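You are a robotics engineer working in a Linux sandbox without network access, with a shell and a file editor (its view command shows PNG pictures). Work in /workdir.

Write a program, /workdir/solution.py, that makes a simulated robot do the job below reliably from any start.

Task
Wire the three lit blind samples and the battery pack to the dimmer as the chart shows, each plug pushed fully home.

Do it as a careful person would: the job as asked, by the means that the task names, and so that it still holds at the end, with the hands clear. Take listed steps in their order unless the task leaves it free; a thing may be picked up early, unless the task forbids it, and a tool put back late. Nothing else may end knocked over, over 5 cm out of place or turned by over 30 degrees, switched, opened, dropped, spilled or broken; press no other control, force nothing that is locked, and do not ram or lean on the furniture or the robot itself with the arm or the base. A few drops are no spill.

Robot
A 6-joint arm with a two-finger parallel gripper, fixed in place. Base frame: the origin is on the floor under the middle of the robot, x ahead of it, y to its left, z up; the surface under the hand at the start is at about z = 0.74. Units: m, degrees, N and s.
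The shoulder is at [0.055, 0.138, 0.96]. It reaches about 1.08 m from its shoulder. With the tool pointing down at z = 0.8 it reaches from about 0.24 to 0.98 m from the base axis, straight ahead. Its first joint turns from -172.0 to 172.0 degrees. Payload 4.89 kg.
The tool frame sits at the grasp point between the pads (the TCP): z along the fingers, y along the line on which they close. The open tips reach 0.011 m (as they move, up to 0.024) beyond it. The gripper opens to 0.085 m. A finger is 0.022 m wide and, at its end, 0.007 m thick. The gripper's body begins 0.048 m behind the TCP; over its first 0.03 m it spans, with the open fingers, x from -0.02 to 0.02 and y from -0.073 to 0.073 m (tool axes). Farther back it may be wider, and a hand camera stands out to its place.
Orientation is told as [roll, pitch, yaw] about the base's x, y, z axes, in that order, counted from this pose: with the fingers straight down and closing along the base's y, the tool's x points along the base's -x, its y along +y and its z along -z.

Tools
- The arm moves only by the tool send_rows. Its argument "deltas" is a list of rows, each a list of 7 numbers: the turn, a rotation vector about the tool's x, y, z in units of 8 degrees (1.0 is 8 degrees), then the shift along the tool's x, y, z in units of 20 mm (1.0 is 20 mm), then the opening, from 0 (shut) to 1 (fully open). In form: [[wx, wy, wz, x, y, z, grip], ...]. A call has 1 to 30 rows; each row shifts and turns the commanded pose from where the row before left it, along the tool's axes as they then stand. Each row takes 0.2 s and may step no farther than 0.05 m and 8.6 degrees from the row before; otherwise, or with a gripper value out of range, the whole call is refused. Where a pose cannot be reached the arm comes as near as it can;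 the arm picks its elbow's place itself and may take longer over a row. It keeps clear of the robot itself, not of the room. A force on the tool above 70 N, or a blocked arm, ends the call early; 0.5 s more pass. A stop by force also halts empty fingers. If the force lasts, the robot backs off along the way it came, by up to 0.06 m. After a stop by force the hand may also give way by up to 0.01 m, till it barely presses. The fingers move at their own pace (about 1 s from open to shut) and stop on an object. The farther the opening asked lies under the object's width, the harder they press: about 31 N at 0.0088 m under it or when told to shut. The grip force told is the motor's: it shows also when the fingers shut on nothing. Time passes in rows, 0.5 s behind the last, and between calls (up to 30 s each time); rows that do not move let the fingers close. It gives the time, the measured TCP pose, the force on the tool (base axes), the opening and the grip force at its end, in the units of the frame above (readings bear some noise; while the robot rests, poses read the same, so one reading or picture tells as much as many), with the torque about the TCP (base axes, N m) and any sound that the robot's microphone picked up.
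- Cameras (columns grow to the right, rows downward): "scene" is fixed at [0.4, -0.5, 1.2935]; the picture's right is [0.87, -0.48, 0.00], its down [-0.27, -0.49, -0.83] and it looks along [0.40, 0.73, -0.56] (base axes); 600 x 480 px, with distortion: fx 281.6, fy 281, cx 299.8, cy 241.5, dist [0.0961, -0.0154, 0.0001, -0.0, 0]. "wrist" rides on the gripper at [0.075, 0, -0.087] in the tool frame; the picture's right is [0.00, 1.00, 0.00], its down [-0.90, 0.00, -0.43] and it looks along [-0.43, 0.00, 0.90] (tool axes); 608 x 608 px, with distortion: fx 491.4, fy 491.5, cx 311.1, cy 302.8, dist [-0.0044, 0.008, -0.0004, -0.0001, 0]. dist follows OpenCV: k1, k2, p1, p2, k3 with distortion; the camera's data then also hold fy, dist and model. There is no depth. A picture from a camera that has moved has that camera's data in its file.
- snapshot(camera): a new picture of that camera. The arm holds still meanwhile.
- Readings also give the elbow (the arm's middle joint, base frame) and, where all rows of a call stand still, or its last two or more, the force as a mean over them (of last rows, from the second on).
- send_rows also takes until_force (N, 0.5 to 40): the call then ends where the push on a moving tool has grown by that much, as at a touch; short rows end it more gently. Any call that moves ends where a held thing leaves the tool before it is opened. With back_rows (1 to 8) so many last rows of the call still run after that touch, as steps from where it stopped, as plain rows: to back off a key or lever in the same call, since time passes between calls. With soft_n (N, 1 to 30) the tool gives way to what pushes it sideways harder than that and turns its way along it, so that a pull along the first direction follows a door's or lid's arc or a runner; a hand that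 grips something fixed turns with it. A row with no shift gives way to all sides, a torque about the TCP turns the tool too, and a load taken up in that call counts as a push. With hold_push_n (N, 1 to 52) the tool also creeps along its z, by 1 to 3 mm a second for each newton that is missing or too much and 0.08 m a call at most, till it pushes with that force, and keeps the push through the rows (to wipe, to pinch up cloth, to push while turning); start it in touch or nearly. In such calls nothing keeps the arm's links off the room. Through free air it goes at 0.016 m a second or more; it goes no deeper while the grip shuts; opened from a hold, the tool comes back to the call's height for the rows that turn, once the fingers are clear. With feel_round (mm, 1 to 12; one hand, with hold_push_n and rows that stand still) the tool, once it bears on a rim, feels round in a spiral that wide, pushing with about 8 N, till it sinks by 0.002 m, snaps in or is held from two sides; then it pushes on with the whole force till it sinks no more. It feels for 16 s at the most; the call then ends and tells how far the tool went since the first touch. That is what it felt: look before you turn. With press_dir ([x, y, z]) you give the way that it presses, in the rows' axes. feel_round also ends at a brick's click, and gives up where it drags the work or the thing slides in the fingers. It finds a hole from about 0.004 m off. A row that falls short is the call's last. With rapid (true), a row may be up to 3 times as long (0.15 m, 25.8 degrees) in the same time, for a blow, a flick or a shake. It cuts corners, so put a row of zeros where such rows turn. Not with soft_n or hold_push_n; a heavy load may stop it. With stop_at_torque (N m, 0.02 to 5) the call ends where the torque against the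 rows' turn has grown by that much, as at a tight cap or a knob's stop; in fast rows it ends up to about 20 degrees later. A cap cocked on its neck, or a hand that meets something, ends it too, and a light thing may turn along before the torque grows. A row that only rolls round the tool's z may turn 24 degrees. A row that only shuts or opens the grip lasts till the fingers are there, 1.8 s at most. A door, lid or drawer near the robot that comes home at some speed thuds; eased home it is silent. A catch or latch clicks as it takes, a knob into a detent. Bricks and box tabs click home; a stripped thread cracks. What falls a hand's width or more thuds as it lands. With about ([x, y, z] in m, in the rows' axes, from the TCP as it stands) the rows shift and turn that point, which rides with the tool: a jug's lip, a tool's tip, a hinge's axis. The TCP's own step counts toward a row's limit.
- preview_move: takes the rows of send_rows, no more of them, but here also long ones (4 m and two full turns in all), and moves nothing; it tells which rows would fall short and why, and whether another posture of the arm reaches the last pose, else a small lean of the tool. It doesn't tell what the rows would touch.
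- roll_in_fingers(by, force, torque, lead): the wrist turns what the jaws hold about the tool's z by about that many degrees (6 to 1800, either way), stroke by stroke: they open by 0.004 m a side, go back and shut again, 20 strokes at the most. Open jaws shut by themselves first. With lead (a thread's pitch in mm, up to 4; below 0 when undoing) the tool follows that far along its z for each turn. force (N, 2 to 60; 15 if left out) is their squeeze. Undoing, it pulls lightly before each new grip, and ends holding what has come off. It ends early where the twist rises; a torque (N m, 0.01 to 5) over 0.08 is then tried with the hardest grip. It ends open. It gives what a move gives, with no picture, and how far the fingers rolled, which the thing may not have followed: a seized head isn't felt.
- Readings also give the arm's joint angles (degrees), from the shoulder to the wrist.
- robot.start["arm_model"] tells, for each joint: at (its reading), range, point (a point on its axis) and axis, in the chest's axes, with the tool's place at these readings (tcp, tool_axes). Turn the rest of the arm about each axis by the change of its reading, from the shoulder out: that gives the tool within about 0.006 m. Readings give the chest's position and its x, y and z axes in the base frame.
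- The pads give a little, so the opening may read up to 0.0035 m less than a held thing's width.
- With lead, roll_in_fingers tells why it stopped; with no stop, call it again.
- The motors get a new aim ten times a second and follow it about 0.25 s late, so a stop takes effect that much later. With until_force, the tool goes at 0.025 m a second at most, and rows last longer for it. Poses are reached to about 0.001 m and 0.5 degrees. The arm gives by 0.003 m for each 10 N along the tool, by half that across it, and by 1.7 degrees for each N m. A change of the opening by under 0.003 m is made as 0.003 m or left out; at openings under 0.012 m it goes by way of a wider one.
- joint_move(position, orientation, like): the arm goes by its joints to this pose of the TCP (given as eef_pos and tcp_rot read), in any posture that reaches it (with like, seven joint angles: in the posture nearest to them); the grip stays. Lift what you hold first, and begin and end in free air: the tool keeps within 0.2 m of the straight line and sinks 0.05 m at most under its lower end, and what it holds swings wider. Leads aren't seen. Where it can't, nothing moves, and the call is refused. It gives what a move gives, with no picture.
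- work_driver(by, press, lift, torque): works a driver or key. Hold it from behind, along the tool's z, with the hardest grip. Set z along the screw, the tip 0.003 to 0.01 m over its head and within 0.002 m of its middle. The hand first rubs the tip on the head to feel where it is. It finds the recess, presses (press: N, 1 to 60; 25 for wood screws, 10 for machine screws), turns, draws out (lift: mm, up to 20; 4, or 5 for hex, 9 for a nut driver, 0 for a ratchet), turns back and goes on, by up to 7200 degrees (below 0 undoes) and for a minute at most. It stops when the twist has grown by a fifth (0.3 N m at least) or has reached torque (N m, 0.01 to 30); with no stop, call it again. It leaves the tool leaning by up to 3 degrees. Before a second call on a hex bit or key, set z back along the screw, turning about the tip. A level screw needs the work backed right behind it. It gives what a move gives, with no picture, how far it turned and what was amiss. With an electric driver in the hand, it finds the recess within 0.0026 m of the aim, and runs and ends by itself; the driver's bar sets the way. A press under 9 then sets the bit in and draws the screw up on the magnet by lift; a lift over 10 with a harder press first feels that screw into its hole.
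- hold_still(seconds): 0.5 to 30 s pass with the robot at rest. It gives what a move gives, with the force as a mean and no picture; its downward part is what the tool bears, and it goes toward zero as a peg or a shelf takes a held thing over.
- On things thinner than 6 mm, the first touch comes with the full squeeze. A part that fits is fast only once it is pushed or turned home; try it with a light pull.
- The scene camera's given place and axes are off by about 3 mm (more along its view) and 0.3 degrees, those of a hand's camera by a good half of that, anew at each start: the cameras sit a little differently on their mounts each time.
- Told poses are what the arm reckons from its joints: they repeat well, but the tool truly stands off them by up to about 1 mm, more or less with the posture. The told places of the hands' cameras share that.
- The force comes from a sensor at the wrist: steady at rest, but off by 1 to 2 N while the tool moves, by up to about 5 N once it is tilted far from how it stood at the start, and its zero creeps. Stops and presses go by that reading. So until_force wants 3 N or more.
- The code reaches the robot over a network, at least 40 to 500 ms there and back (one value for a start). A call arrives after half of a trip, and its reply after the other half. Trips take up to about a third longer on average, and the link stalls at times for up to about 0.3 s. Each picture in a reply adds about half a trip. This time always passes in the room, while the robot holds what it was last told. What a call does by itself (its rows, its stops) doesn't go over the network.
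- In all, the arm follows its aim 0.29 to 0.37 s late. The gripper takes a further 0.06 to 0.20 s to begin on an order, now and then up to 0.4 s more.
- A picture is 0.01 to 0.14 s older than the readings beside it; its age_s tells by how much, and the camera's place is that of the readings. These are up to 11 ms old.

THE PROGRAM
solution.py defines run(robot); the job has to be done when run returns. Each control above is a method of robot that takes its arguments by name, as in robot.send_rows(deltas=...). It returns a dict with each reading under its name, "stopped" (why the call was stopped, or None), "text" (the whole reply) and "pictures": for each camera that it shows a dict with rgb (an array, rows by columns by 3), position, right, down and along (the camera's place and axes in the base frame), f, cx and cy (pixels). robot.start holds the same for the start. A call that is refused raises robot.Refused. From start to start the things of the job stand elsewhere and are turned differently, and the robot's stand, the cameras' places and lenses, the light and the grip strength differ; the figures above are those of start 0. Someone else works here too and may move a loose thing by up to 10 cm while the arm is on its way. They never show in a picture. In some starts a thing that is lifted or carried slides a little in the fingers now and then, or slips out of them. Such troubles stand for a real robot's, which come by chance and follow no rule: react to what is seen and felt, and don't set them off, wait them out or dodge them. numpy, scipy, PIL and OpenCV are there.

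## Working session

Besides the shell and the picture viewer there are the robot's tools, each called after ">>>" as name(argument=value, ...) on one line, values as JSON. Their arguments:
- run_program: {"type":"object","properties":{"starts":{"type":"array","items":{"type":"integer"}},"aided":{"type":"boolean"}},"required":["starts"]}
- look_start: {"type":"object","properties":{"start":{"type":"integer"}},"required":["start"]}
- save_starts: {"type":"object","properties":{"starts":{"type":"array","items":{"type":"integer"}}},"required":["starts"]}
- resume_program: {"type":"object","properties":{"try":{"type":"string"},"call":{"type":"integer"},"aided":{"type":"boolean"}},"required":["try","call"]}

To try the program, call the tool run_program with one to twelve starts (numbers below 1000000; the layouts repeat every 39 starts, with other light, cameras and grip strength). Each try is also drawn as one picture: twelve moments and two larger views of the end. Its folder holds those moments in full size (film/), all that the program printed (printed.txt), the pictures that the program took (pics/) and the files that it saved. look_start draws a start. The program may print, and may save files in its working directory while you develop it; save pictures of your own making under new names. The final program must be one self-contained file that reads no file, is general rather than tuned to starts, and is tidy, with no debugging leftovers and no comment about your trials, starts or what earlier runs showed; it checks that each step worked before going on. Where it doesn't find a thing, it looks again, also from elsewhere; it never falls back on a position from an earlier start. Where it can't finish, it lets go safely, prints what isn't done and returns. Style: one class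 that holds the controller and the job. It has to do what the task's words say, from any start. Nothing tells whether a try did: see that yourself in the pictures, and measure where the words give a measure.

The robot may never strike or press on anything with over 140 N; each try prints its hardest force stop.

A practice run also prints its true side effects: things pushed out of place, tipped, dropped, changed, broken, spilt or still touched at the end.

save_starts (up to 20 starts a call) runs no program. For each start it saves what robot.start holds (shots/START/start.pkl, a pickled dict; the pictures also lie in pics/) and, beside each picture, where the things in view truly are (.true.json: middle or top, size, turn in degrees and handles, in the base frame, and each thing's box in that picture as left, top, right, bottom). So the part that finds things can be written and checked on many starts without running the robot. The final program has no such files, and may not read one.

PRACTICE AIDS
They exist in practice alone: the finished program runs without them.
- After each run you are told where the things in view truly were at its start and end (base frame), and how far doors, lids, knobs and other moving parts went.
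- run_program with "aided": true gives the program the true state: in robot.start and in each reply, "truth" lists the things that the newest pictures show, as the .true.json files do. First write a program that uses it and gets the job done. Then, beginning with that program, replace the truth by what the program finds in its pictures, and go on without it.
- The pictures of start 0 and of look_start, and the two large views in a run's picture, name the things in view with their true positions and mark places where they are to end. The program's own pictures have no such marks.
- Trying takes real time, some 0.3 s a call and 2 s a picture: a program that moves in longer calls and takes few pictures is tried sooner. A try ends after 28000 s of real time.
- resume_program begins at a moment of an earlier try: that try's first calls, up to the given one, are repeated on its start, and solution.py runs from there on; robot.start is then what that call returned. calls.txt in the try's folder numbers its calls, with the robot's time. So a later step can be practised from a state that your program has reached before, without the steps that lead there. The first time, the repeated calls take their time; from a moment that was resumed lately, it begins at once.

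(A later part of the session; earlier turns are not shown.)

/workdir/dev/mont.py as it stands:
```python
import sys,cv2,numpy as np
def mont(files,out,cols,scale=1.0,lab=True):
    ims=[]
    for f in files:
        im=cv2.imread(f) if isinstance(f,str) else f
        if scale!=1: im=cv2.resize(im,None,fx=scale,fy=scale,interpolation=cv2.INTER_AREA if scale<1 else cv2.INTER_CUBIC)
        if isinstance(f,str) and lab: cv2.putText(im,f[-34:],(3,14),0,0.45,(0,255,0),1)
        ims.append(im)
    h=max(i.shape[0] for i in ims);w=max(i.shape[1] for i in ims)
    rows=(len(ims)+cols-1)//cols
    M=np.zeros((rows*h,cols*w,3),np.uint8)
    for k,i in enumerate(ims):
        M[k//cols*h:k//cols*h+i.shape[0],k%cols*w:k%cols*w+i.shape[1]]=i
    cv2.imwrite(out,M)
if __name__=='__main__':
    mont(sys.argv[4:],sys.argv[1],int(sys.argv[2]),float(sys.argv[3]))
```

>>> run_program(starts=[1,2,3,5,7,11,14,15,19,24,30,37])

```text
start 1: the program ran to its end; ended at 8 s after 6 calls; force stops 0; side effects: none; picture: runs/006_start1/film.png
truly, at the start (base frame, m): red lead middle [0.49, 0.48, 0.743]; red plug middle [0.635, 0.498, 0.746], turned -114.0 degrees; red plug middle [0.574, 0.361, 0.746], turned -114.0 degrees; white lead middle [0.539, 0.237, 0.743]; white plug middle [0.661, 0.316, 0.746], turned -88.0 degrees; white plug middle [0.666, 0.166, 0.746], turned -88.0 degrees; white lead middle [0.527, 0.04, 0.743]; white plug middle [0.647, 0.123, 0.746], turned -86.0 degrees; white plug middle [0.657, -0.027, 0.746], turned -86.0 degrees; white lead middle [0.484, -0.153, 0.743]; white plug middle [0.592, -0.056, 0.746], turned -79.0 degrees; white plug middle [0.621, -0.203, 0.746], turned -79.0 degrees
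truly, at the end (base frame, m): red lead middle [0.49, 0.48, 0.743]; red plug middle [0.635, 0.498, 0.746], turned -114.0 degrees; red plug middle [0.574, 0.361, 0.746], turned -114.0 degrees; white lead middle [0.539, 0.237, 0.743]; white plug middle [0.661, 0.316, 0.746], turned -88.0 degrees; white plug middle [0.666, 0.166, 0.746], turned -88.0 degrees; white lead middle [0.527, 0.04, 0.743]; white plug middle [0.647, 0.123, 0.746], turned -86.0 degrees; white plug middle [0.657, -0.027, 0.746], turned -86.0 degrees; white lead middle [0.484, -0.153, 0.743]; white plug middle [0.592, -0.056, 0.746], turned -79.0 degrees; white plug middle [0.621, -0.203, 0.746], turned -79.0 degrees
go [0.42 0.15 1.12] -> [0.4191, 0.1499, 1.1195] [-0.1, -15.3, -0.1] [0.8, 0.3, 0.3] None [] 1.7 [3.2, -25.8, 0.0, 118.1, 107.6, 91.0, 3.1]
go [0.42 0.4  1.12] -> [0.4191, 0.4006, 1.1211] [-0.1, -14.7, 0.3] [0.2, 0.0, 0.8] None [] 4.2 [37.8, -0.8, 0.0, 98.1, 109.0, 99.0, 36.6]
go [ 0.42 -0.1   1.12] -> [0.4195, -0.1008, 1.1186] [0.3, -15.2, 0.0] [0.4, 0.1, 0.4] None [] 7.8 [-44.4, -29.2, 0.0, 118.9, 100.5, 79.2, -43.3]

start 2: the program ran to its end; ended at 8 s after 6 calls; force stops 0; side effects: none; picture: runs/006_start2/film.png
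truly, at the start (base frame, m): red lead middle [0.546, 0.329, 0.743]; red plug middle [0.688, 0.363, 0.746], turned -108.0 degrees; red plug middle [0.642, 0.22, 0.746], turned -108.0 degrees; white lead middle [0.58, 0.06, 0.743]; white plug middle [0.674, 0.172, 0.746], turned -71.0 degrees; white plug middle [0.722, 0.03, 0.746], turned -71.0 degrees; white lead middle [0.632, -0.048, 0.744]; white plug middle [0.698, 0.081, 0.746], turned -58.0 degrees; white plug middle [0.777, -0.046, 0.746], turned -58.0 degrees; white lead middle [0.516, -0.157, 0.743]; white plug middle [0.594, -0.034, 0.747], turned -63.0 degrees; white plug middle [0.661, -0.167, 0.746], turned -63.0 degrees
truly, at the end (base frame, m): red lead middle [0.546, 0.329, 0.743]; red plug middle [0.688, 0.363, 0.746], turned -108.0 degrees; red plug middle [0.642, 0.22, 0.746], turned -108.0 degrees; white lead middle [0.58, 0.06, 0.743]; white plug middle [0.674, 0.172, 0.746], turned -71.0 degrees; white plug middle [0.722, 0.03, 0.746], turned -71.0 degrees; white lead middle [0.632, -0.048, 0.744]; white plug middle [0.698, 0.081, 0.746], turned -58.0 degrees; white plug middle [0.777, -0.046, 0.746], turned -58.0 degrees; white lead middle [0.516, -0.157, 0.743]; white plug middle [0.594, -0.034, 0.747], turned -63.0 degrees; white plug middle [0.661, -0.167, 0.746], turned -63.0 degrees
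go [0.42 0.15 1.12] -> [0.42, 0.1503, 1.1199] [0.0, -14.9, 0.0] [0.1, -0.1, 0.3] None [] 1.8 [3.1, -25.5, 0.0, 117.8, 107.2, 90.8, 3.1]
go [0.42 0.4  1.12] -> [0.4197, 0.3998, 1.1198] [-0.2, -14.8, 0.0] [0.6, -0.3, 0.5] None [] 4.2 [37.8, -0.8, 0.0, 98.3, 109.2, 99.2, 36.9]
go [ 0.42 -0.1   1.12] -> [0.4204, -0.0992, 1.1187] [0.3, -15.3, 0.0] [0.4, -0.2, 0.6] None [] 7.8 [-44.1, -29.2, 0.0, 118.9, 100.6, 79.2, -43.1]

start 3: the program ran to its end; ended at 9 s after 6 calls; force stops 0; side effects: none; picture: runs/006_start3/film.png
truly, at the start (base frame, m): red lead middle [0.648, 0.409, 0.743]; red plug middle [0.793, 0.406, 0.746], turned -122.0 degrees; red plug middle [0.713, 0.279, 0.746], turned -122.0 degrees; white lead middle [0.71, 0.086, 0.743]; white plug middle [0.778, 0.21, 0.746], turned -61.0 degrees; white plug middle [0.86, 0.085, 0.746], turned -67.0 degrees; white lead middle [0.717, 0.082, 0.744]; white plug middle [0.845, 0.152, 0.746], turned -94.0 degrees; white plug middle [0.836, 0.001, 0.746], turned -89.0 degrees; white lead middle [0.71, -0.155, 0.743]; white plug middle [0.81, -0.048, 0.746], turned -74.0 degrees; white plug middle [0.851, -0.193, 0.746], turned -74.0 degrees
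truly, at the end (base frame, m): red lead middle [0.648, 0.409, 0.743]; red plug middle [0.793, 0.406, 0.746], turned -122.0 degrees; red plug middle [0.713, 0.279, 0.746], turned -122.0 degrees; white lead middle [0.71, 0.086, 0.743]; white plug middle [0.778, 0.21, 0.746], turned -61.0 degrees; white plug middle [0.86, 0.085, 0.746], turned -67.0 degrees; white lead middle [0.717, 0.082, 0.744]; white plug middle [0.845, 0.152, 0.746], turned -94.0 degrees; white plug middle [0.836, 0.001, 0.746], turned -89.0 degrees; white lead middle [0.71, -0.155, 0.743]; white plug middle [0.81, -0.048, 0.746], turned -74.0 degrees; white plug middle [0.851, -0.193, 0.746], turned -74.0 degrees
go [0.42 0.15 1.12] -> [0.42, 0.1495, 1.1199] [0.1, -14.9, 0.0] [-0.7, 0.1, -1.0] None [] 2.1 [2.9, -25.6, 0.0, 117.8, 107.1, 90.6, 2.8]
go [0.42 0.4  1.12] -> [0.4191, 0.4012, 1.1197] [-0.2, -14.9, 0.0] [0.4, -0.5, -0.4] None [] 4.7 [38.0, -0.7, 0.0, 98.3, 109.3, 99.2, 37.0]
go [ 0.42 -0.1   1.12] -> [0.4212, -0.1017, 1.1196] [0.5, -15.1, 0.1] [0.6, -0.1, -0.3] None [] 8.3 [-44.3, -28.7, 0.0, 118.4, 100.2, 79.2, -43.5]

start 5: the program ran to its end; ended at 9 s after 6 calls; force stops 0; side effects: none; picture: runs/006_start5/film.png
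truly, at the start (base frame, m): red lead middle [0.656, 0.307, 0.744]; red plug middle [0.714, 0.442, 0.746], turned -53.0 degrees; red plug middle [0.8, 0.32, 0.746], turned -55.0 degrees; white lead middle [0.606, 0.305, 0.745]; white plug middle [0.733, 0.386, 0.746], turned -84.0 degrees; white plug middle [0.729, 0.236, 0.747], turned -87.0 degrees; white lead middle [0.578, 0.211, 0.744]; white plug middle [0.707, 0.278, 0.746], turned -94.0 degrees; white plug middle [0.698, 0.128, 0.746], turned -93.0 degrees; white lead middle [0.624, -0.162, 0.743]; white plug middle [0.685, -0.03, 0.746], turned -56.0 degrees; white plug middle [0.769, -0.154, 0.746], turned -56.0 degrees
truly, at the end (base frame, m): red lead middle [0.656, 0.307, 0.744]; white lead middle [0.606, 0.305, 0.745]; white plug middle [0.733, 0.386, 0.746], turned -84.0 degrees; white plug middle [0.729, 0.236, 0.747], turned -87.0 degrees; white lead middle [0.578, 0.211, 0.744]; white plug middle [0.707, 0.278, 0.746], turned -94.0 degrees; white plug middle [0.698, 0.128, 0.746], turned -93.0 degrees; white lead middle [0.624, -0.162, 0.743]; white plug middle [0.685, -0.03, 0.746], turned -56.0 degrees; white plug middle [0.769, -0.154, 0.746], turned -56.0 degrees
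go [0.42 0.15 1.12] -> [0.4196, 0.1497, 1.12] [0.1, -15.0, 0.2] [-1.3, 0.1, -0.4] None [] 2.0 [2.9, -25.7, 0.0, 117.9, 107.2, 90.6, 2.6]
go [0.42 0.4  1.12] -> [0.4205, 0.4012, 1.1194] [-0.2, -15.0, 0.2] [-1.3, 0.1, -0.6] None [] 4.8 [37.9, -0.6, 0.0, 98.3, 109.5, 99.3, 36.8]
go [ 0.42 -0.1   1.12] -> [0.4178, -0.1008, 1.1196] [0.1, -15.0, -0.1] [-2.0, 0.1, -0.6] None [] 8.7 [-44.3, -29.4, 0.0, 118.7, 100.2, 79.6, -43.2]

start 7: the program ran to its end; ended at 9 s after 6 calls; force stops 0; side effects: none; picture: runs/006_start7/film.png
truly, at the start (base frame, m): red lead middle [0.623, 0.437, 0.743]; red plug middle [0.763, 0.477, 0.746], turned -105.0 degrees; red plug middle [0.724, 0.332, 0.746], turned -105.0 degrees; white lead middle [0.701, 0.338, 0.744]; white plug middle [0.833, 0.397, 0.746], turned -97.0 degrees; white plug middle [0.816, 0.248, 0.746], turned -97.0 degrees; white lead middle [0.689, 0.133, 0.743]; white plug middle [0.829, 0.173, 0.746], turned -105.0 degrees; white plug middle [0.789, 0.028, 0.746], turned -105.0 degrees; white lead middle [0.717, -0.106, 0.743]; white plug middle [0.844, -0.036, 0.746], turned -92.0 degrees; white plug middle [0.839, -0.186, 0.746], turned -92.0 degrees; teal catalogue middle [0.824, -0.355, 0.749], turned -87.0 degrees
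truly, at the end (base frame, m): red lead middle [0.623, 0.437, 0.743]; red plug middle [0.763, 0.477, 0.746], turned -105.0 degrees; red plug middle [0.724, 0.332, 0.746], turned -105.0 degrees; white lead middle [0.701, 0.338, 0.744]; white plug middle [0.833, 0.397, 0.746], turned -97.0 degrees; white plug middle [0.816, 0.248, 0.746], turned -97.0 degrees; white lead middle [0.689, 0.133, 0.743]; white plug middle [0.829, 0.173, 0.746], turned -105.0 degrees; white plug middle [0.789, 0.028, 0.746], turned -105.0 degrees; white lead middle [0.717, -0.106, 0.743]; white plug middle [0.844, -0.036, 0.746], turned -92.0 degrees; white plug middle [0.839, -0.186, 0.746], turned -92.0 degrees
go [0.42 0.15 1.12] -> [0.4192, 0.1498, 1.1202] [-0.2, -15.1, 0.3] [-0.2, -1.2, 0.2] None [] 3.1 [3.2, -25.7, 0.0, 117.9, 107.3, 91.0, 2.8]
go [0.42 0.4  1.12] -> [0.4209, 0.3998, 1.1207] [0.2, -14.9, 0.0] [-1.0, -0.7, 1.0] None [] 5.6 [37.6, -0.9, 0.0, 98.4, 109.6, 98.8, 36.6]
go [ 0.42 -0.1   1.12] -> [0.4175, -0.0998, 1.1204] [0.1, -15.2, -0.2] [-1.0, -0.6, 0.6] None [] 9.1 [-44.4, -29.6, 0.0, 118.8, 100.1, 79.4, -43.2]

start 11: the program ran to its end; ended at 8 s after 6 calls; force stops 0; side effects: none; picture: runs/006_start11/film.png
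truly, at the start (base frame, m): red lead middle [0.643, 0.32, 0.743]; red plug middle [0.746, 0.423, 0.746], turned -76.0 degrees; red plug middle [0.782, 0.277, 0.746], turned -76.0 degrees; white lead middle [0.719, 0.152, 0.744]; white plug middle [0.855, 0.206, 0.746], turned -101.0 degrees; white plug middle [0.828, 0.058, 0.746], turned -101.0 degrees; white lead middle [0.696, 0.069, 0.743]; white plug middle [0.845, 0.11, 0.746], turned -105.0 degrees; white plug middle [0.787, -0.032, 0.746], turned -98.0 degrees; white lead middle [0.604, -0.054, 0.744]; white plug middle [0.738, 0.0, 0.746], turned -101.0 degrees; white plug middle [0.715, -0.149, 0.746], turned -99.0 degrees
truly, at the end (base frame, m): red lead middle [0.643, 0.32, 0.743]; red plug middle [0.746, 0.423, 0.746], turned -76.0 degrees; red plug middle [0.782, 0.277, 0.746], turned -76.0 degrees; white lead middle [0.719, 0.152, 0.744]; white plug middle [0.855, 0.206, 0.746], turned -101.0 degrees; white plug middle [0.828, 0.058, 0.746], turned -101.0 degrees; white lead middle [0.696, 0.069, 0.743]; white plug middle [0.845, 0.11, 0.746], turned -105.0 degrees; white plug middle [0.787, -0.032, 0.746], turned -98.0 degrees; white lead middle [0.604, -0.054, 0.744]; white plug middle [0.738, 0.0, 0.746], turned -101.0 degrees; white plug middle [0.715, -0.149, 0.746], turned -99.0 degrees
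go [0.42 0.15 1.12] -> [0.4198, 0.1501, 1.1199] [-0.1, -15.0, 0.1] [0.4, 0.8, 0.2] None [] 1.2 [3.1, -25.6, 0.0, 117.8, 107.2, 90.9, 2.9]
go [0.42 0.4  1.12] -> [0.4199, 0.3998, 1.1199] [0.0, -14.9, -0.1] [1.2, 0.1, 0.4] None [] 3.7 [37.8, -0.8, 0.0, 98.4, 109.4, 99.1, 37.0]
go [ 0.42 -0.1   1.12] -> [0.4211, -0.0992, 1.12] [0.2, -14.9, -0.2] [0.9, 0.6, 0.8] None [] 7.4 [-43.7, -28.8, 0.0, 118.4, 100.4, 79.6, -42.6]

start 14: the program ran to its end; ended at 10 s after 6 calls; force stops 0; side effects: none; picture: runs/006_start14/film.png
truly, at the start (base frame, m): red lead middle [0.601, 0.417, 0.743]; red plug middle [0.705, 0.518, 0.746], turned -77.0 degrees; red plug middle [0.739, 0.372, 0.746], turned -77.0 degrees; white lead middle [0.556, 0.034, 0.745]; white plug middle [0.622, 0.165, 0.746], turned -57.0 degrees; white plug middle [0.7, 0.037, 0.746], turned -59.0 degrees; white lead middle [0.622, -0.026, 0.743]; white plug middle [0.704, 0.094, 0.746], turned -66.0 degrees; white plug middle [0.766, -0.043, 0.746], turned -66.0 degrees; white lead middle [0.511, -0.032, 0.744]; white plug middle [0.655, -0.049, 0.747], turned -127.0 degrees; white plug middle [0.564, -0.169, 0.746], turned -127.0 degrees
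truly, at the end (base frame, m): red lead middle [0.601, 0.417, 0.743]; red plug middle [0.705, 0.518, 0.746], turned -77.0 degrees; red plug middle [0.739, 0.372, 0.746], turned -77.0 degrees; white lead middle [0.556, 0.034, 0.745]; white plug middle [0.622, 0.165, 0.746], turned -57.0 degrees; white plug middle [0.7, 0.037, 0.746], turned -59.0 degrees; white lead middle [0.622, -0.026, 0.743]; white plug middle [0.704, 0.094, 0.746], turned -66.0 degrees; white plug middle [0.766, -0.043, 0.746], turned -66.0 degrees; white lead middle [0.511, -0.032, 0.744]; white plug middle [0.655, -0.049, 0.747], turned -127.0 degrees; white plug middle [0.564, -0.169, 0.746], turned -127.0 degrees
go [0.42 0.15 1.12] -> [0.4196, 0.1506, 1.119] [-0.1, -15.2, 0.0] [0.6, 0.5, -0.4] None [] 1.9 [3.3, -25.6, 0.0, 118.1, 107.6, 91.0, 3.2]
go [0.42 0.4  1.12] -> [0.4196, 0.4001, 1.1201] [-0.3, -15.0, 0.0] [-0.6, -0.2, -0.7] None [] 4.8 [37.9, -0.8, 0.0, 98.3, 109.3, 99.4, 37.0]
go [ 0.42 -0.1   1.12] -> [0.4213, -0.1011, 1.1181] [0.4, -14.8, 0.2] [0.0, 0.0, -0.5] None [] 8.9 [-44.1, -28.6, 0.0, 118.5, 100.3, 79.4, -43.3]

start 15: the program ran to its end; ended at 10 s after 6 calls; force stops 0; side effects: none; picture: runs/006_start15/film.png
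truly, at the start (base frame, m): red lead middle [0.613, 0.483, 0.743]; red plug middle [0.668, 0.617, 0.746], turned -53.0 degrees; red plug middle [0.758, 0.497, 0.746], turned -53.0 degrees; white lead middle [0.67, 0.356, 0.744]; white plug middle [0.794, 0.446, 0.746], turned -90.0 degrees; white plug middle [0.794, 0.296, 0.746], turned -90.0 degrees; white lead middle [0.577, 0.17, 0.744]; white plug middle [0.672, 0.307, 0.747], turned -60.0 degrees; white plug middle [0.699, 0.146, 0.746], turned -55.0 degrees; white lead middle [0.632, 0.033, 0.744]; white plug middle [0.768, 0.089, 0.746], turned -93.0 degrees; white plug middle [0.745, -0.053, 0.746], turned -100.0 degrees
truly, at the end (base frame, m): red lead middle [0.613, 0.483, 0.743]; white lead middle [0.67, 0.356, 0.744]; white plug middle [0.794, 0.446, 0.746], turned -90.0 degrees; white plug middle [0.794, 0.296, 0.746], turned -90.0 degrees; white lead middle [0.577, 0.17, 0.744]; white plug middle [0.672, 0.307, 0.747], turned -60.0 degrees; white plug middle [0.699, 0.146, 0.746], turned -55.0 degrees; white lead middle [0.632, 0.033, 0.744]; white plug middle [0.768, 0.089, 0.746], turned -93.0 degrees; white plug middle [0.745, -0.053, 0.746], turned -100.0 degrees
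go [0.42 0.15 1.12] -> [0.4195, 0.1504, 1.1198] [0.0, -15.0, -0.2] [-0.7, 0.0, 0.3] None [] 2.9 [3.1, -25.6, 0.0, 117.8, 107.2, 90.8, 3.2]
go [0.42 0.4  1.12] -> [0.4191, 0.4014, 1.1205] [0.0, -15.1, 0.2] [-0.8, -0.3, 0.1] None [] 5.6 [38.0, -0.8, 0.0, 98.4, 109.6, 99.2, 36.9]
go [ 0.42 -0.1   1.12] -> [0.42, -0.1014, 1.1196] [0.3, -15.2, 0.2] [-0.6, 0.1, 0.3] None [] 9.4 [-44.4, -29.0, 0.0, 118.6, 100.2, 79.2, -43.7]

start 19: the program ran to its end; ended at 8 s after 6 calls; force stops 0; side effects: none; picture: runs/006_start19/film.png
truly, at the start (base frame, m): red lead middle [0.645, 0.402, 0.743]; red plug middle [0.79, 0.401, 0.746], turned -121.0 degrees; red plug middle [0.712, 0.273, 0.746], turned -121.0 degrees; white lead middle [0.716, 0.087, 0.744]; white plug middle [0.86, 0.112, 0.746], turned -111.0 degrees; white plug middle [0.804, -0.028, 0.747], turned -109.0 degrees; white lead middle [0.717, -0.078, 0.743]; white plug middle [0.827, 0.017, 0.746], turned -80.0 degrees; white plug middle [0.853, -0.131, 0.746], turned -80.0 degrees; white lead middle [0.695, -0.291, 0.743]; white plug middle [0.8, -0.191, 0.746], turned -77.0 degrees; white plug middle [0.833, -0.337, 0.746], turned -77.0 degrees
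truly, at the end (base frame, m): red lead middle [0.645, 0.402, 0.743]; red plug middle [0.79, 0.401, 0.746], turned -121.0 degrees; red plug middle [0.712, 0.273, 0.746], turned -121.0 degrees; white lead middle [0.716, 0.087, 0.744]; white plug middle [0.86, 0.112, 0.746], turned -111.0 degrees; white plug middle [0.804, -0.028, 0.747], turned -109.0 degrees; white lead middle [0.717, -0.078, 0.743]; white plug middle [0.827, 0.017, 0.746], turned -80.0 degrees; white plug middle [0.853, -0.131, 0.746], turned -80.0 degrees; white lead middle [0.695, -0.291, 0.743]; white plug middle [0.8, -0.191, 0.746], turned -77.0 degrees; white plug middle [0.833, -0.337, 0.746], turned -77.0 degrees
go [0.42 0.15 1.12] -> [0.4199, 0.1502, 1.12] [-0.2, -15.1, 0.1] [0.4, 0.2, -0.4] None [] 2.3 [3.2, -25.6, 0.0, 117.9, 107.3, 91.0, 2.9]
go [0.42 0.4  1.12] -> [0.4201, 0.4002, 1.12] [-0.2, -14.8, 0.0] [-0.1, -0.3, -0.1] None [] 4.6 [37.8, -0.7, 0.0, 98.2, 109.2, 99.1, 36.9]
go [ 0.42 -0.1   1.12] -> [0.4209, -0.1009, 1.1173] [0.7, -15.0, 0.1] [-0.5, 0.6, 0.5] None [] 8.1 [-44.3, -28.7, 0.0, 118.6, 100.3, 79.1, -43.5]

start 24: the program ran to its end; ended at 9 s after 6 calls; force stops 0; side effects: none; picture: runs/006_start24/film.png
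truly, at the start (base frame, m): red lead middle [0.595, 0.583, 0.743]; red plug middle [0.734, 0.625, 0.746], turned -104.0 degrees; red plug middle [0.698, 0.48, 0.746], turned -104.0 degrees; white lead middle [0.564, 0.34, 0.743]; white plug middle [0.688, 0.417, 0.746], turned -89.0 degrees; white plug middle [0.689, 0.267, 0.746], turned -89.0 degrees; white lead middle [0.566, 0.147, 0.743]; white plug middle [0.681, 0.236, 0.746], turned -83.0 degrees; white plug middle [0.698, 0.087, 0.746], turned -83.0 degrees; white lead middle [0.579, -0.094, 0.743]; white plug middle [0.676, 0.015, 0.746], turned -73.0 degrees; white plug middle [0.72, -0.128, 0.746], turned -73.0 degrees
truly, at the end (base frame, m): red lead middle [0.595, 0.583, 0.743]; red plug middle [0.734, 0.625, 0.746], turned -104.0 degrees; red plug middle [0.698, 0.48, 0.746], turned -104.0 degrees; white lead middle [0.564, 0.34, 0.743]; white plug middle [0.688, 0.417, 0.746], turned -89.0 degrees; white plug middle [0.689, 0.267, 0.746], turned -89.0 degrees; white lead middle [0.566, 0.147, 0.743]; white plug middle [0.681, 0.236, 0.746], turned -83.0 degrees; white plug middle [0.698, 0.087, 0.746], turned -83.0 degrees; white lead middle [0.579, -0.094, 0.743]; white plug middle [0.676, 0.015, 0.746], turned -73.0 degrees; white plug middle [0.72, -0.128, 0.746], turned -73.0 degrees
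go [0.42 0.15 1.12] -> [0.4197, 0.1496, 1.1202] [0.3, -14.9, 0.2] [0.5, 1.2, -0.2] None [] 2.0 [2.7, -25.7, 0.0, 117.8, 107.0, 90.3, 2.3]
go [0.42 0.4  1.12] -> [0.4212, 0.4009, 1.1178] [-0.2, -15.2, -0.2] [0.4, 0.6, -0.6] None [] 5.0 [37.9, -0.6, 0.0, 98.5, 109.9, 99.4, 37.1]
go [ 0.42 -0.1   1.12] -> [0.4204, -0.1003, 1.121] [0.0, -14.6, 0.0] [1.0, 0.7, -0.6] None [] 9.0 [-43.7, -28.8, 0.0, 118.2, 100.1, 80.0, -42.7]

start 30: the program ran to its end; ended at 10 s after 6 calls; force stops 0; side effects: none; picture: runs/006_start30/film.png
truly, at the start (base frame, m): red lead middle [0.462, 0.337, 0.743]; red plug middle [0.604, 0.37, 0.746], turned -108.0 degrees; red plug middle [0.557, 0.228, 0.747], turned -108.0 degrees; white lead middle [0.566, 0.194, 0.743]; white plug middle [0.698, 0.256, 0.746], turned -96.0 degrees; white plug middle [0.683, 0.107, 0.746], turned -96.0 degrees; white lead middle [0.538, 0.059, 0.744]; white plug middle [0.631, 0.17, 0.746], turned -73.0 degrees; white plug middle [0.68, 0.028, 0.746], turned -71.0 degrees; white lead middle [0.477, -0.117, 0.743]; white plug middle [0.623, -0.116, 0.746], turned -121.0 degrees; white plug middle [0.546, -0.245, 0.746], turned -121.0 degrees
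truly, at the end (base frame, m): red lead middle [0.462, 0.337, 0.743]; red plug middle [0.604, 0.37, 0.746], turned -108.0 degrees; red plug middle [0.557, 0.228, 0.747], turned -108.0 degrees; white lead middle [0.566, 0.194, 0.743]; white plug middle [0.698, 0.256, 0.746], turned -96.0 degrees; white plug middle [0.683, 0.107, 0.746], turned -96.0 degrees; white lead middle [0.538, 0.059, 0.744]; white plug middle [0.631, 0.17, 0.746], turned -73.0 degrees; white plug middle [0.68, 0.028, 0.746], turned -71.0 degrees; white lead middle [0.477, -0.117, 0.743]; white plug middle [0.623, -0.116, 0.746], turned -121.0 degrees; white plug middle [0.546, -0.245, 0.746], turned -121.0 degrees
go [0.42 0.15 1.12] -> [0.4189, 0.1507, 1.1193] [-0.2, -14.9, 0.2] [-0.3, 0.0, 0.0] None [] 3.0 [3.4, -25.5, 0.0, 117.9, 107.1, 91.1, 3.1]
go [0.42 0.4  1.12] -> [0.4207, 0.3999, 1.1211] [0.2, -15.1, -0.1] [-0.4, 0.1, 0.0] None [] 5.6 [37.7, -0.9, 0.0, 98.4, 109.6, 99.0, 36.8]
go [ 0.42 -0.1   1.12] -> [0.42, -0.101, 1.1199] [0.3, -15.0, 0.0] [0.1, 0.6, 0.0] None [] 9.2 [-44.2, -29.0, 0.0, 118.5, 100.1, 79.4, -43.3]

start 37: the program ran to its end; ended at 9 s after 6 calls; force stops 0; side effects: none; picture: runs/006_start37/film.png
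truly, at the start (base frame, m): red lead middle [0.691, 0.315, 0.743]; red plug middle [0.827, 0.365, 0.746], turned -101.0 degrees; red plug middle [0.799, 0.218, 0.746], turned -101.0 degrees; white lead middle [0.648, 0.048, 0.744]; white plug middle [0.734, 0.166, 0.746], turned -67.0 degrees; white plug middle [0.792, 0.028, 0.746], turned -67.0 degrees; white lead middle [0.706, -0.021, 0.743]; white plug middle [0.818, 0.071, 0.746], turned -82.0 degrees; white plug middle [0.84, -0.077, 0.746], turned -82.0 degrees; white lead middle [0.623, -0.228, 0.743]; white plug middle [0.729, -0.128, 0.746], turned -78.0 degrees; white plug middle [0.761, -0.274, 0.746], turned -78.0 degrees
truly, at the end (base frame, m): red lead middle [0.691, 0.315, 0.743]; red plug middle [0.799, 0.218, 0.746], turned -101.0 degrees; white lead middle [0.648, 0.048, 0.744]; white plug middle [0.734, 0.166, 0.746], turned -67.0 degrees; white plug middle [0.792, 0.028, 0.746], turned -67.0 degrees; white lead middle [0.706, -0.021, 0.743]; white plug middle [0.818, 0.071, 0.746], turned -82.0 degrees; white plug middle [0.84, -0.077, 0.746], turned -82.0 degrees; white lead middle [0.623, -0.228, 0.743]; white plug middle [0.729, -0.128, 0.746], turned -78.0 degrees; white plug middle [0.761, -0.274, 0.746], turned -78.0 degrees
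go [0.42 0.15 1.12] -> [0.4196, 0.1503, 1.1199] [0.3, -14.8, 0.2] [0.2, -0.7, -0.6] None [] 1.9 [2.8, -25.6, 0.0, 117.8, 107.0, 90.4, 2.5]
go [0.42 0.4  1.12] -> [0.4212, 0.4007, 1.1184] [-0.4, -15.2, -0.2] [0.9, -0.6, -1.4] None [] 4.7 [38.0, -0.5, 0.0, 98.3, 109.7, 99.6, 37.2]
go [ 0.42 -0.1   1.12] -> [0.4206, -0.1006, 1.1196] [0.1, -15.0, -0.1] [0.5, -0.3, -0.7] None [] 8.7 [-44.0, -29.0, 0.0, 118.6, 100.5, 79.6, -42.9]
```

```bash
cd /workdir; ls runs
```

```text
002_start1
004_start0
005_start0
006_start1
006_start11
006_start14
006_start15
006_start19
006_start2
006_start24
006_start3
006_start30
006_start37
006_start5
006_start7
```

```bash
cd /workdir; python3 dev/mont.py dev/a.png 3 0.9 runs/006_start{3,15,30}/pics/00{6,2,4}_wrist.png; ls runs/006_start3/pics
```

```text
000_scene.json
000_scene.png
000_wrist.json
000_wrist.png
002_wrist.json
002_wrist.png
004_wrist.json
004_wrist.png
007_wrist.json
007_wrist.png[ WARN:0@0.008] global loadsave.cpp:275 findDecoder imread_('runs/006_start3/pics/006_wrist.png'): can't open/read file: check file path/integrity
Traceback (most recent call last):
  File "/workdir/dev/mont.py", line 16, in <module>
    mont(sys.argv[4:],sys.argv[1],int(sys.argv[2]),float(sys.argv[3]))
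    ~~~~^^^^^^^^^^^^^^^^^^^^^^^^^^^^^^^^^^^^^^^^^^^^^^^^^^^^^^^^^^^^^^
  File "/workdir/dev/mont.py", line 6, in mont
    if scale!=1: im=cv2.resize(im,None,fx=scale,fy=scale,interpolation=cv2.INTER_AREA if scale<1 else cv2.INTER_CUBIC)
                    ~~~~~~~~~~^^^^^^^^^^^^^^^^^^^^^^^^^^^^^^^^^^^^^^^^^^^^^^^^^^^^^^^^^^^^^^^^^^^^^^^^^^^^^^^^^^^^^^^^
cv2.error: OpenCV(4.12.0) /io/opencv/modules/imgproc/src/resize.cpp:4208: error: (-215:Assertion failed) !ssize.empty() in function 'resize'
```

View /workdir/dev/a.png

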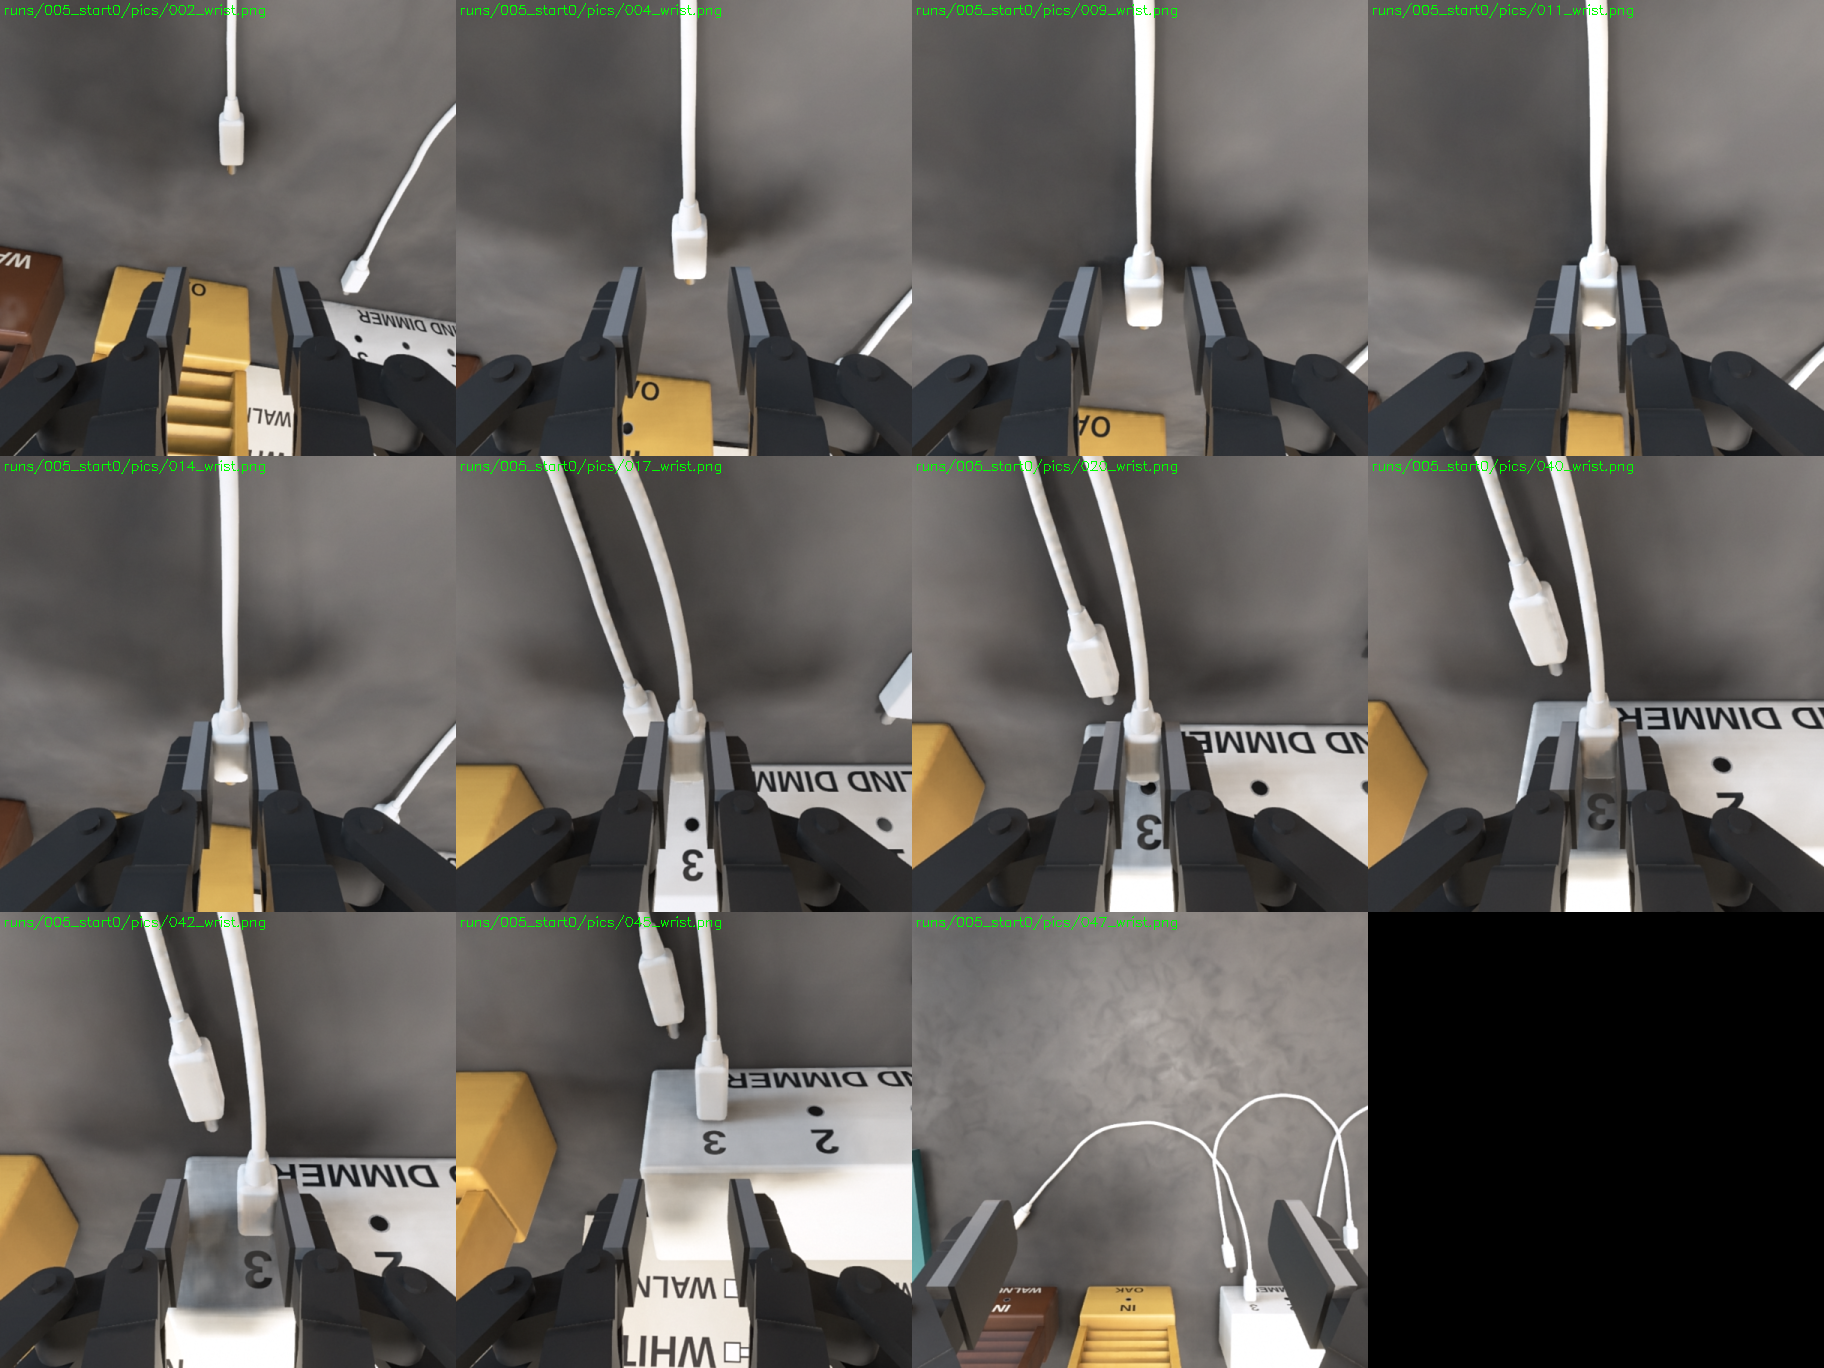

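```bash
cd /workdir; python3 dev/mont.py dev/a.png 3 0.8 runs/006_start{3,15,30}/pics/00{7,2,4}_wrist.png
```

```text
[ WARN:0@0.064] global loadsave.cpp:275 findDecoder imread_('runs/006_start15/pics/004_wrist.png'): can't open/read file: check file path/integrity
Traceback (most recent call last):
  File "/workdir/dev/mont.py", line 16, in <module>
    mont(sys.argv[4:],sys.argv[1],int(sys.argv[2]),float(sys.argv[3]))
    ~~~~^^^^^^^^^^^^^^^^^^^^^^^^^^^^^^^^^^^^^^^^^^^^^^^^^^^^^^^^^^^^^^
  File "/workdir/dev/mont.py", line 6, in mont
    if scale!=1: im=cv2.resize(im,None,fx=scale,fy=scale,interpolation=cv2.INTER_AREA if scale<1 else cv2.INTER_CUBIC)
                    ~~~~~~~~~~^^^^^^^^^^^^^^^^^^^^^^^^^^^^^^^^^^^^^^^^^^^^^^^^^^^^^^^^^^^^^^^^^^^^^^^^^^^^^^^^^^^^^^^^
cv2.error: OpenCV(4.12.0) /io/opencv/modules/imgproc/src/resize.cpp:4208: error: (-215:Assertion failed) !ssize.empty() in function 'resize'
```

View /workdir/dev/a.png

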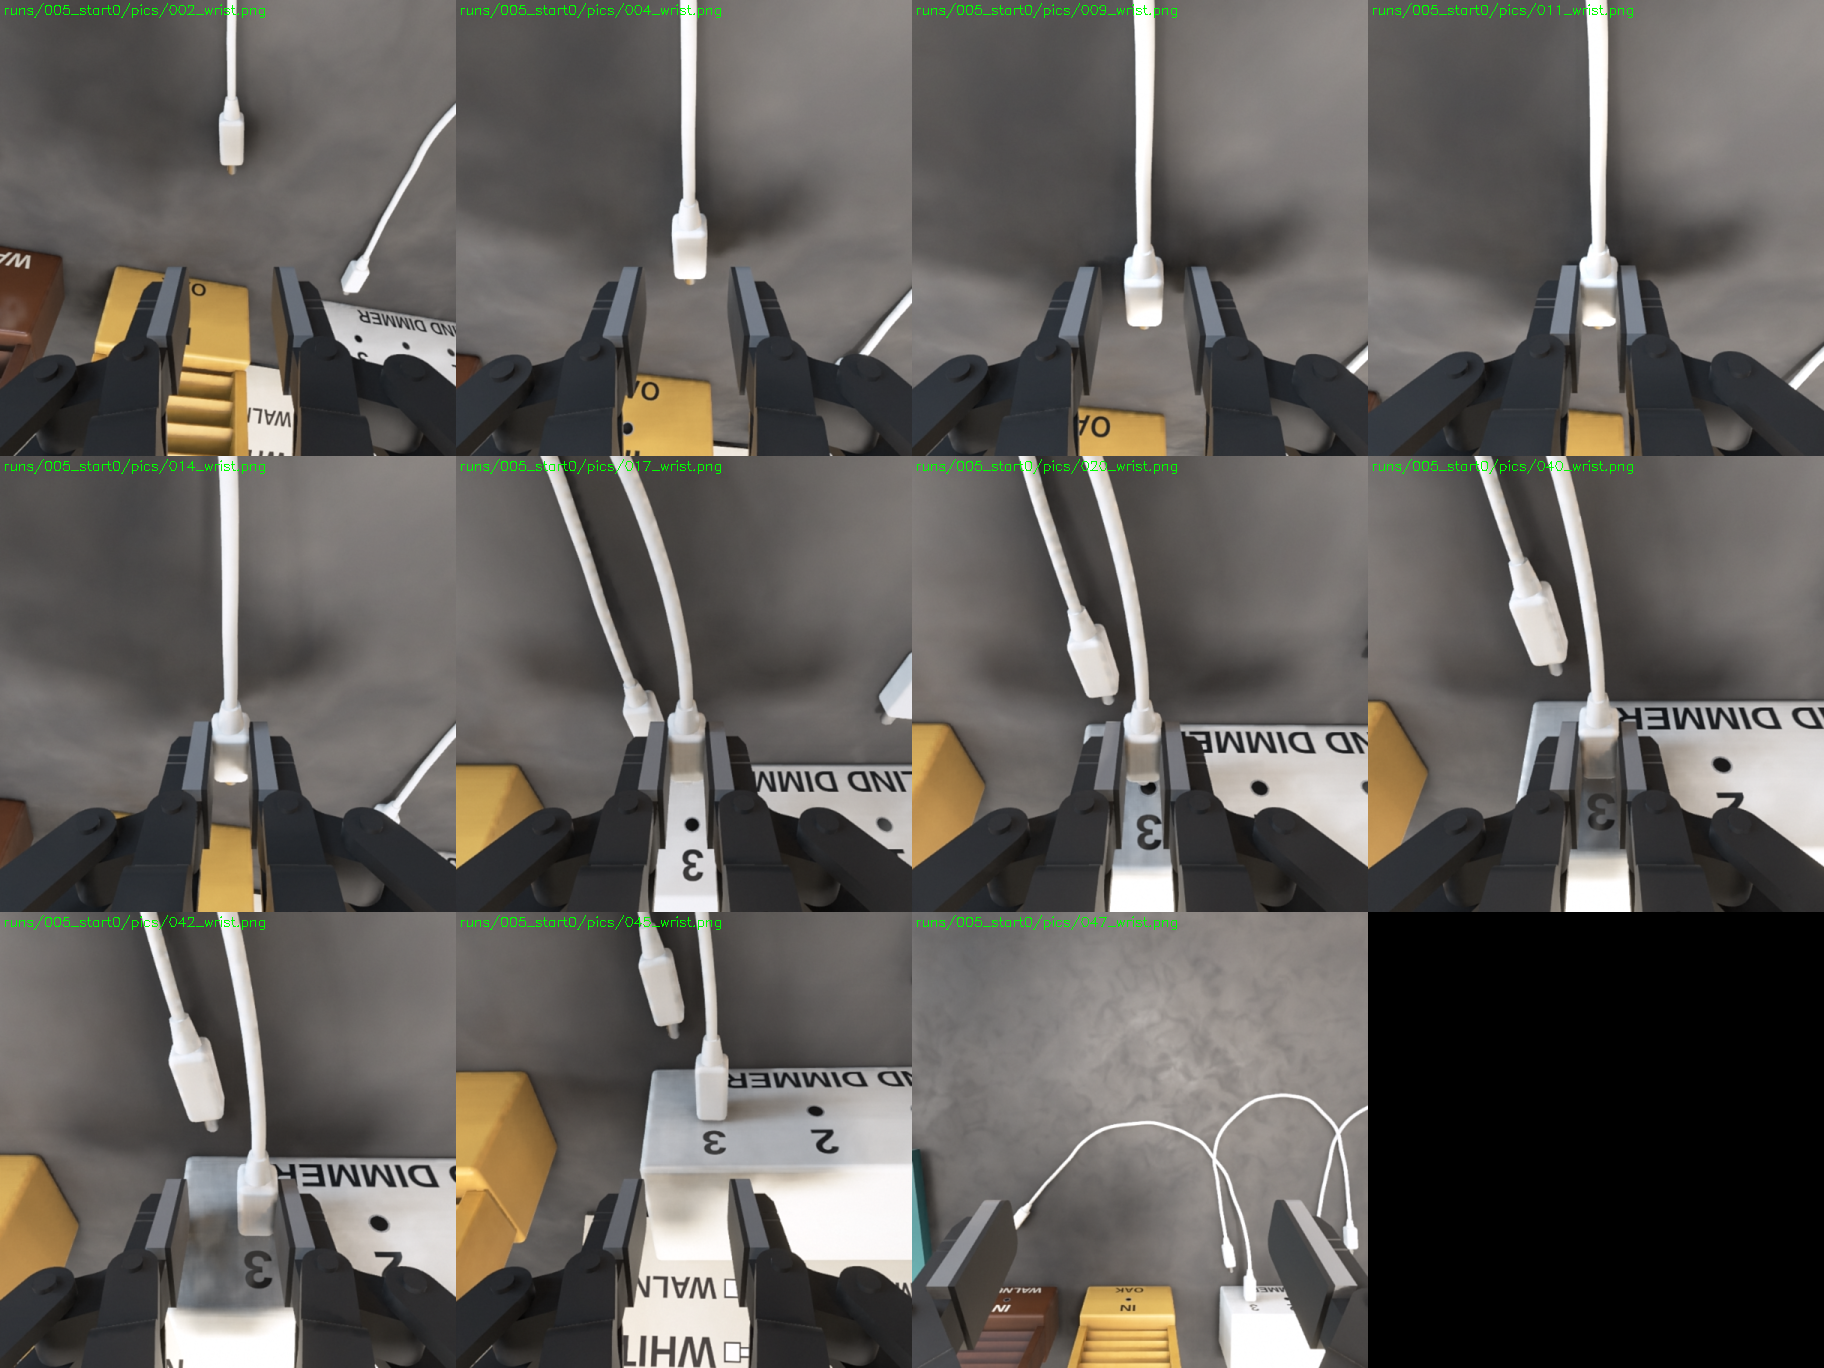

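```bash
cd /workdir; rm dev/a.png; python3 dev/mont.py dev/a.png 3 0.75 runs/006_start{3,15,30}/pics/00[1-9]_wrist.png; ls dev/a.png
```

```text
dev/a.png
```

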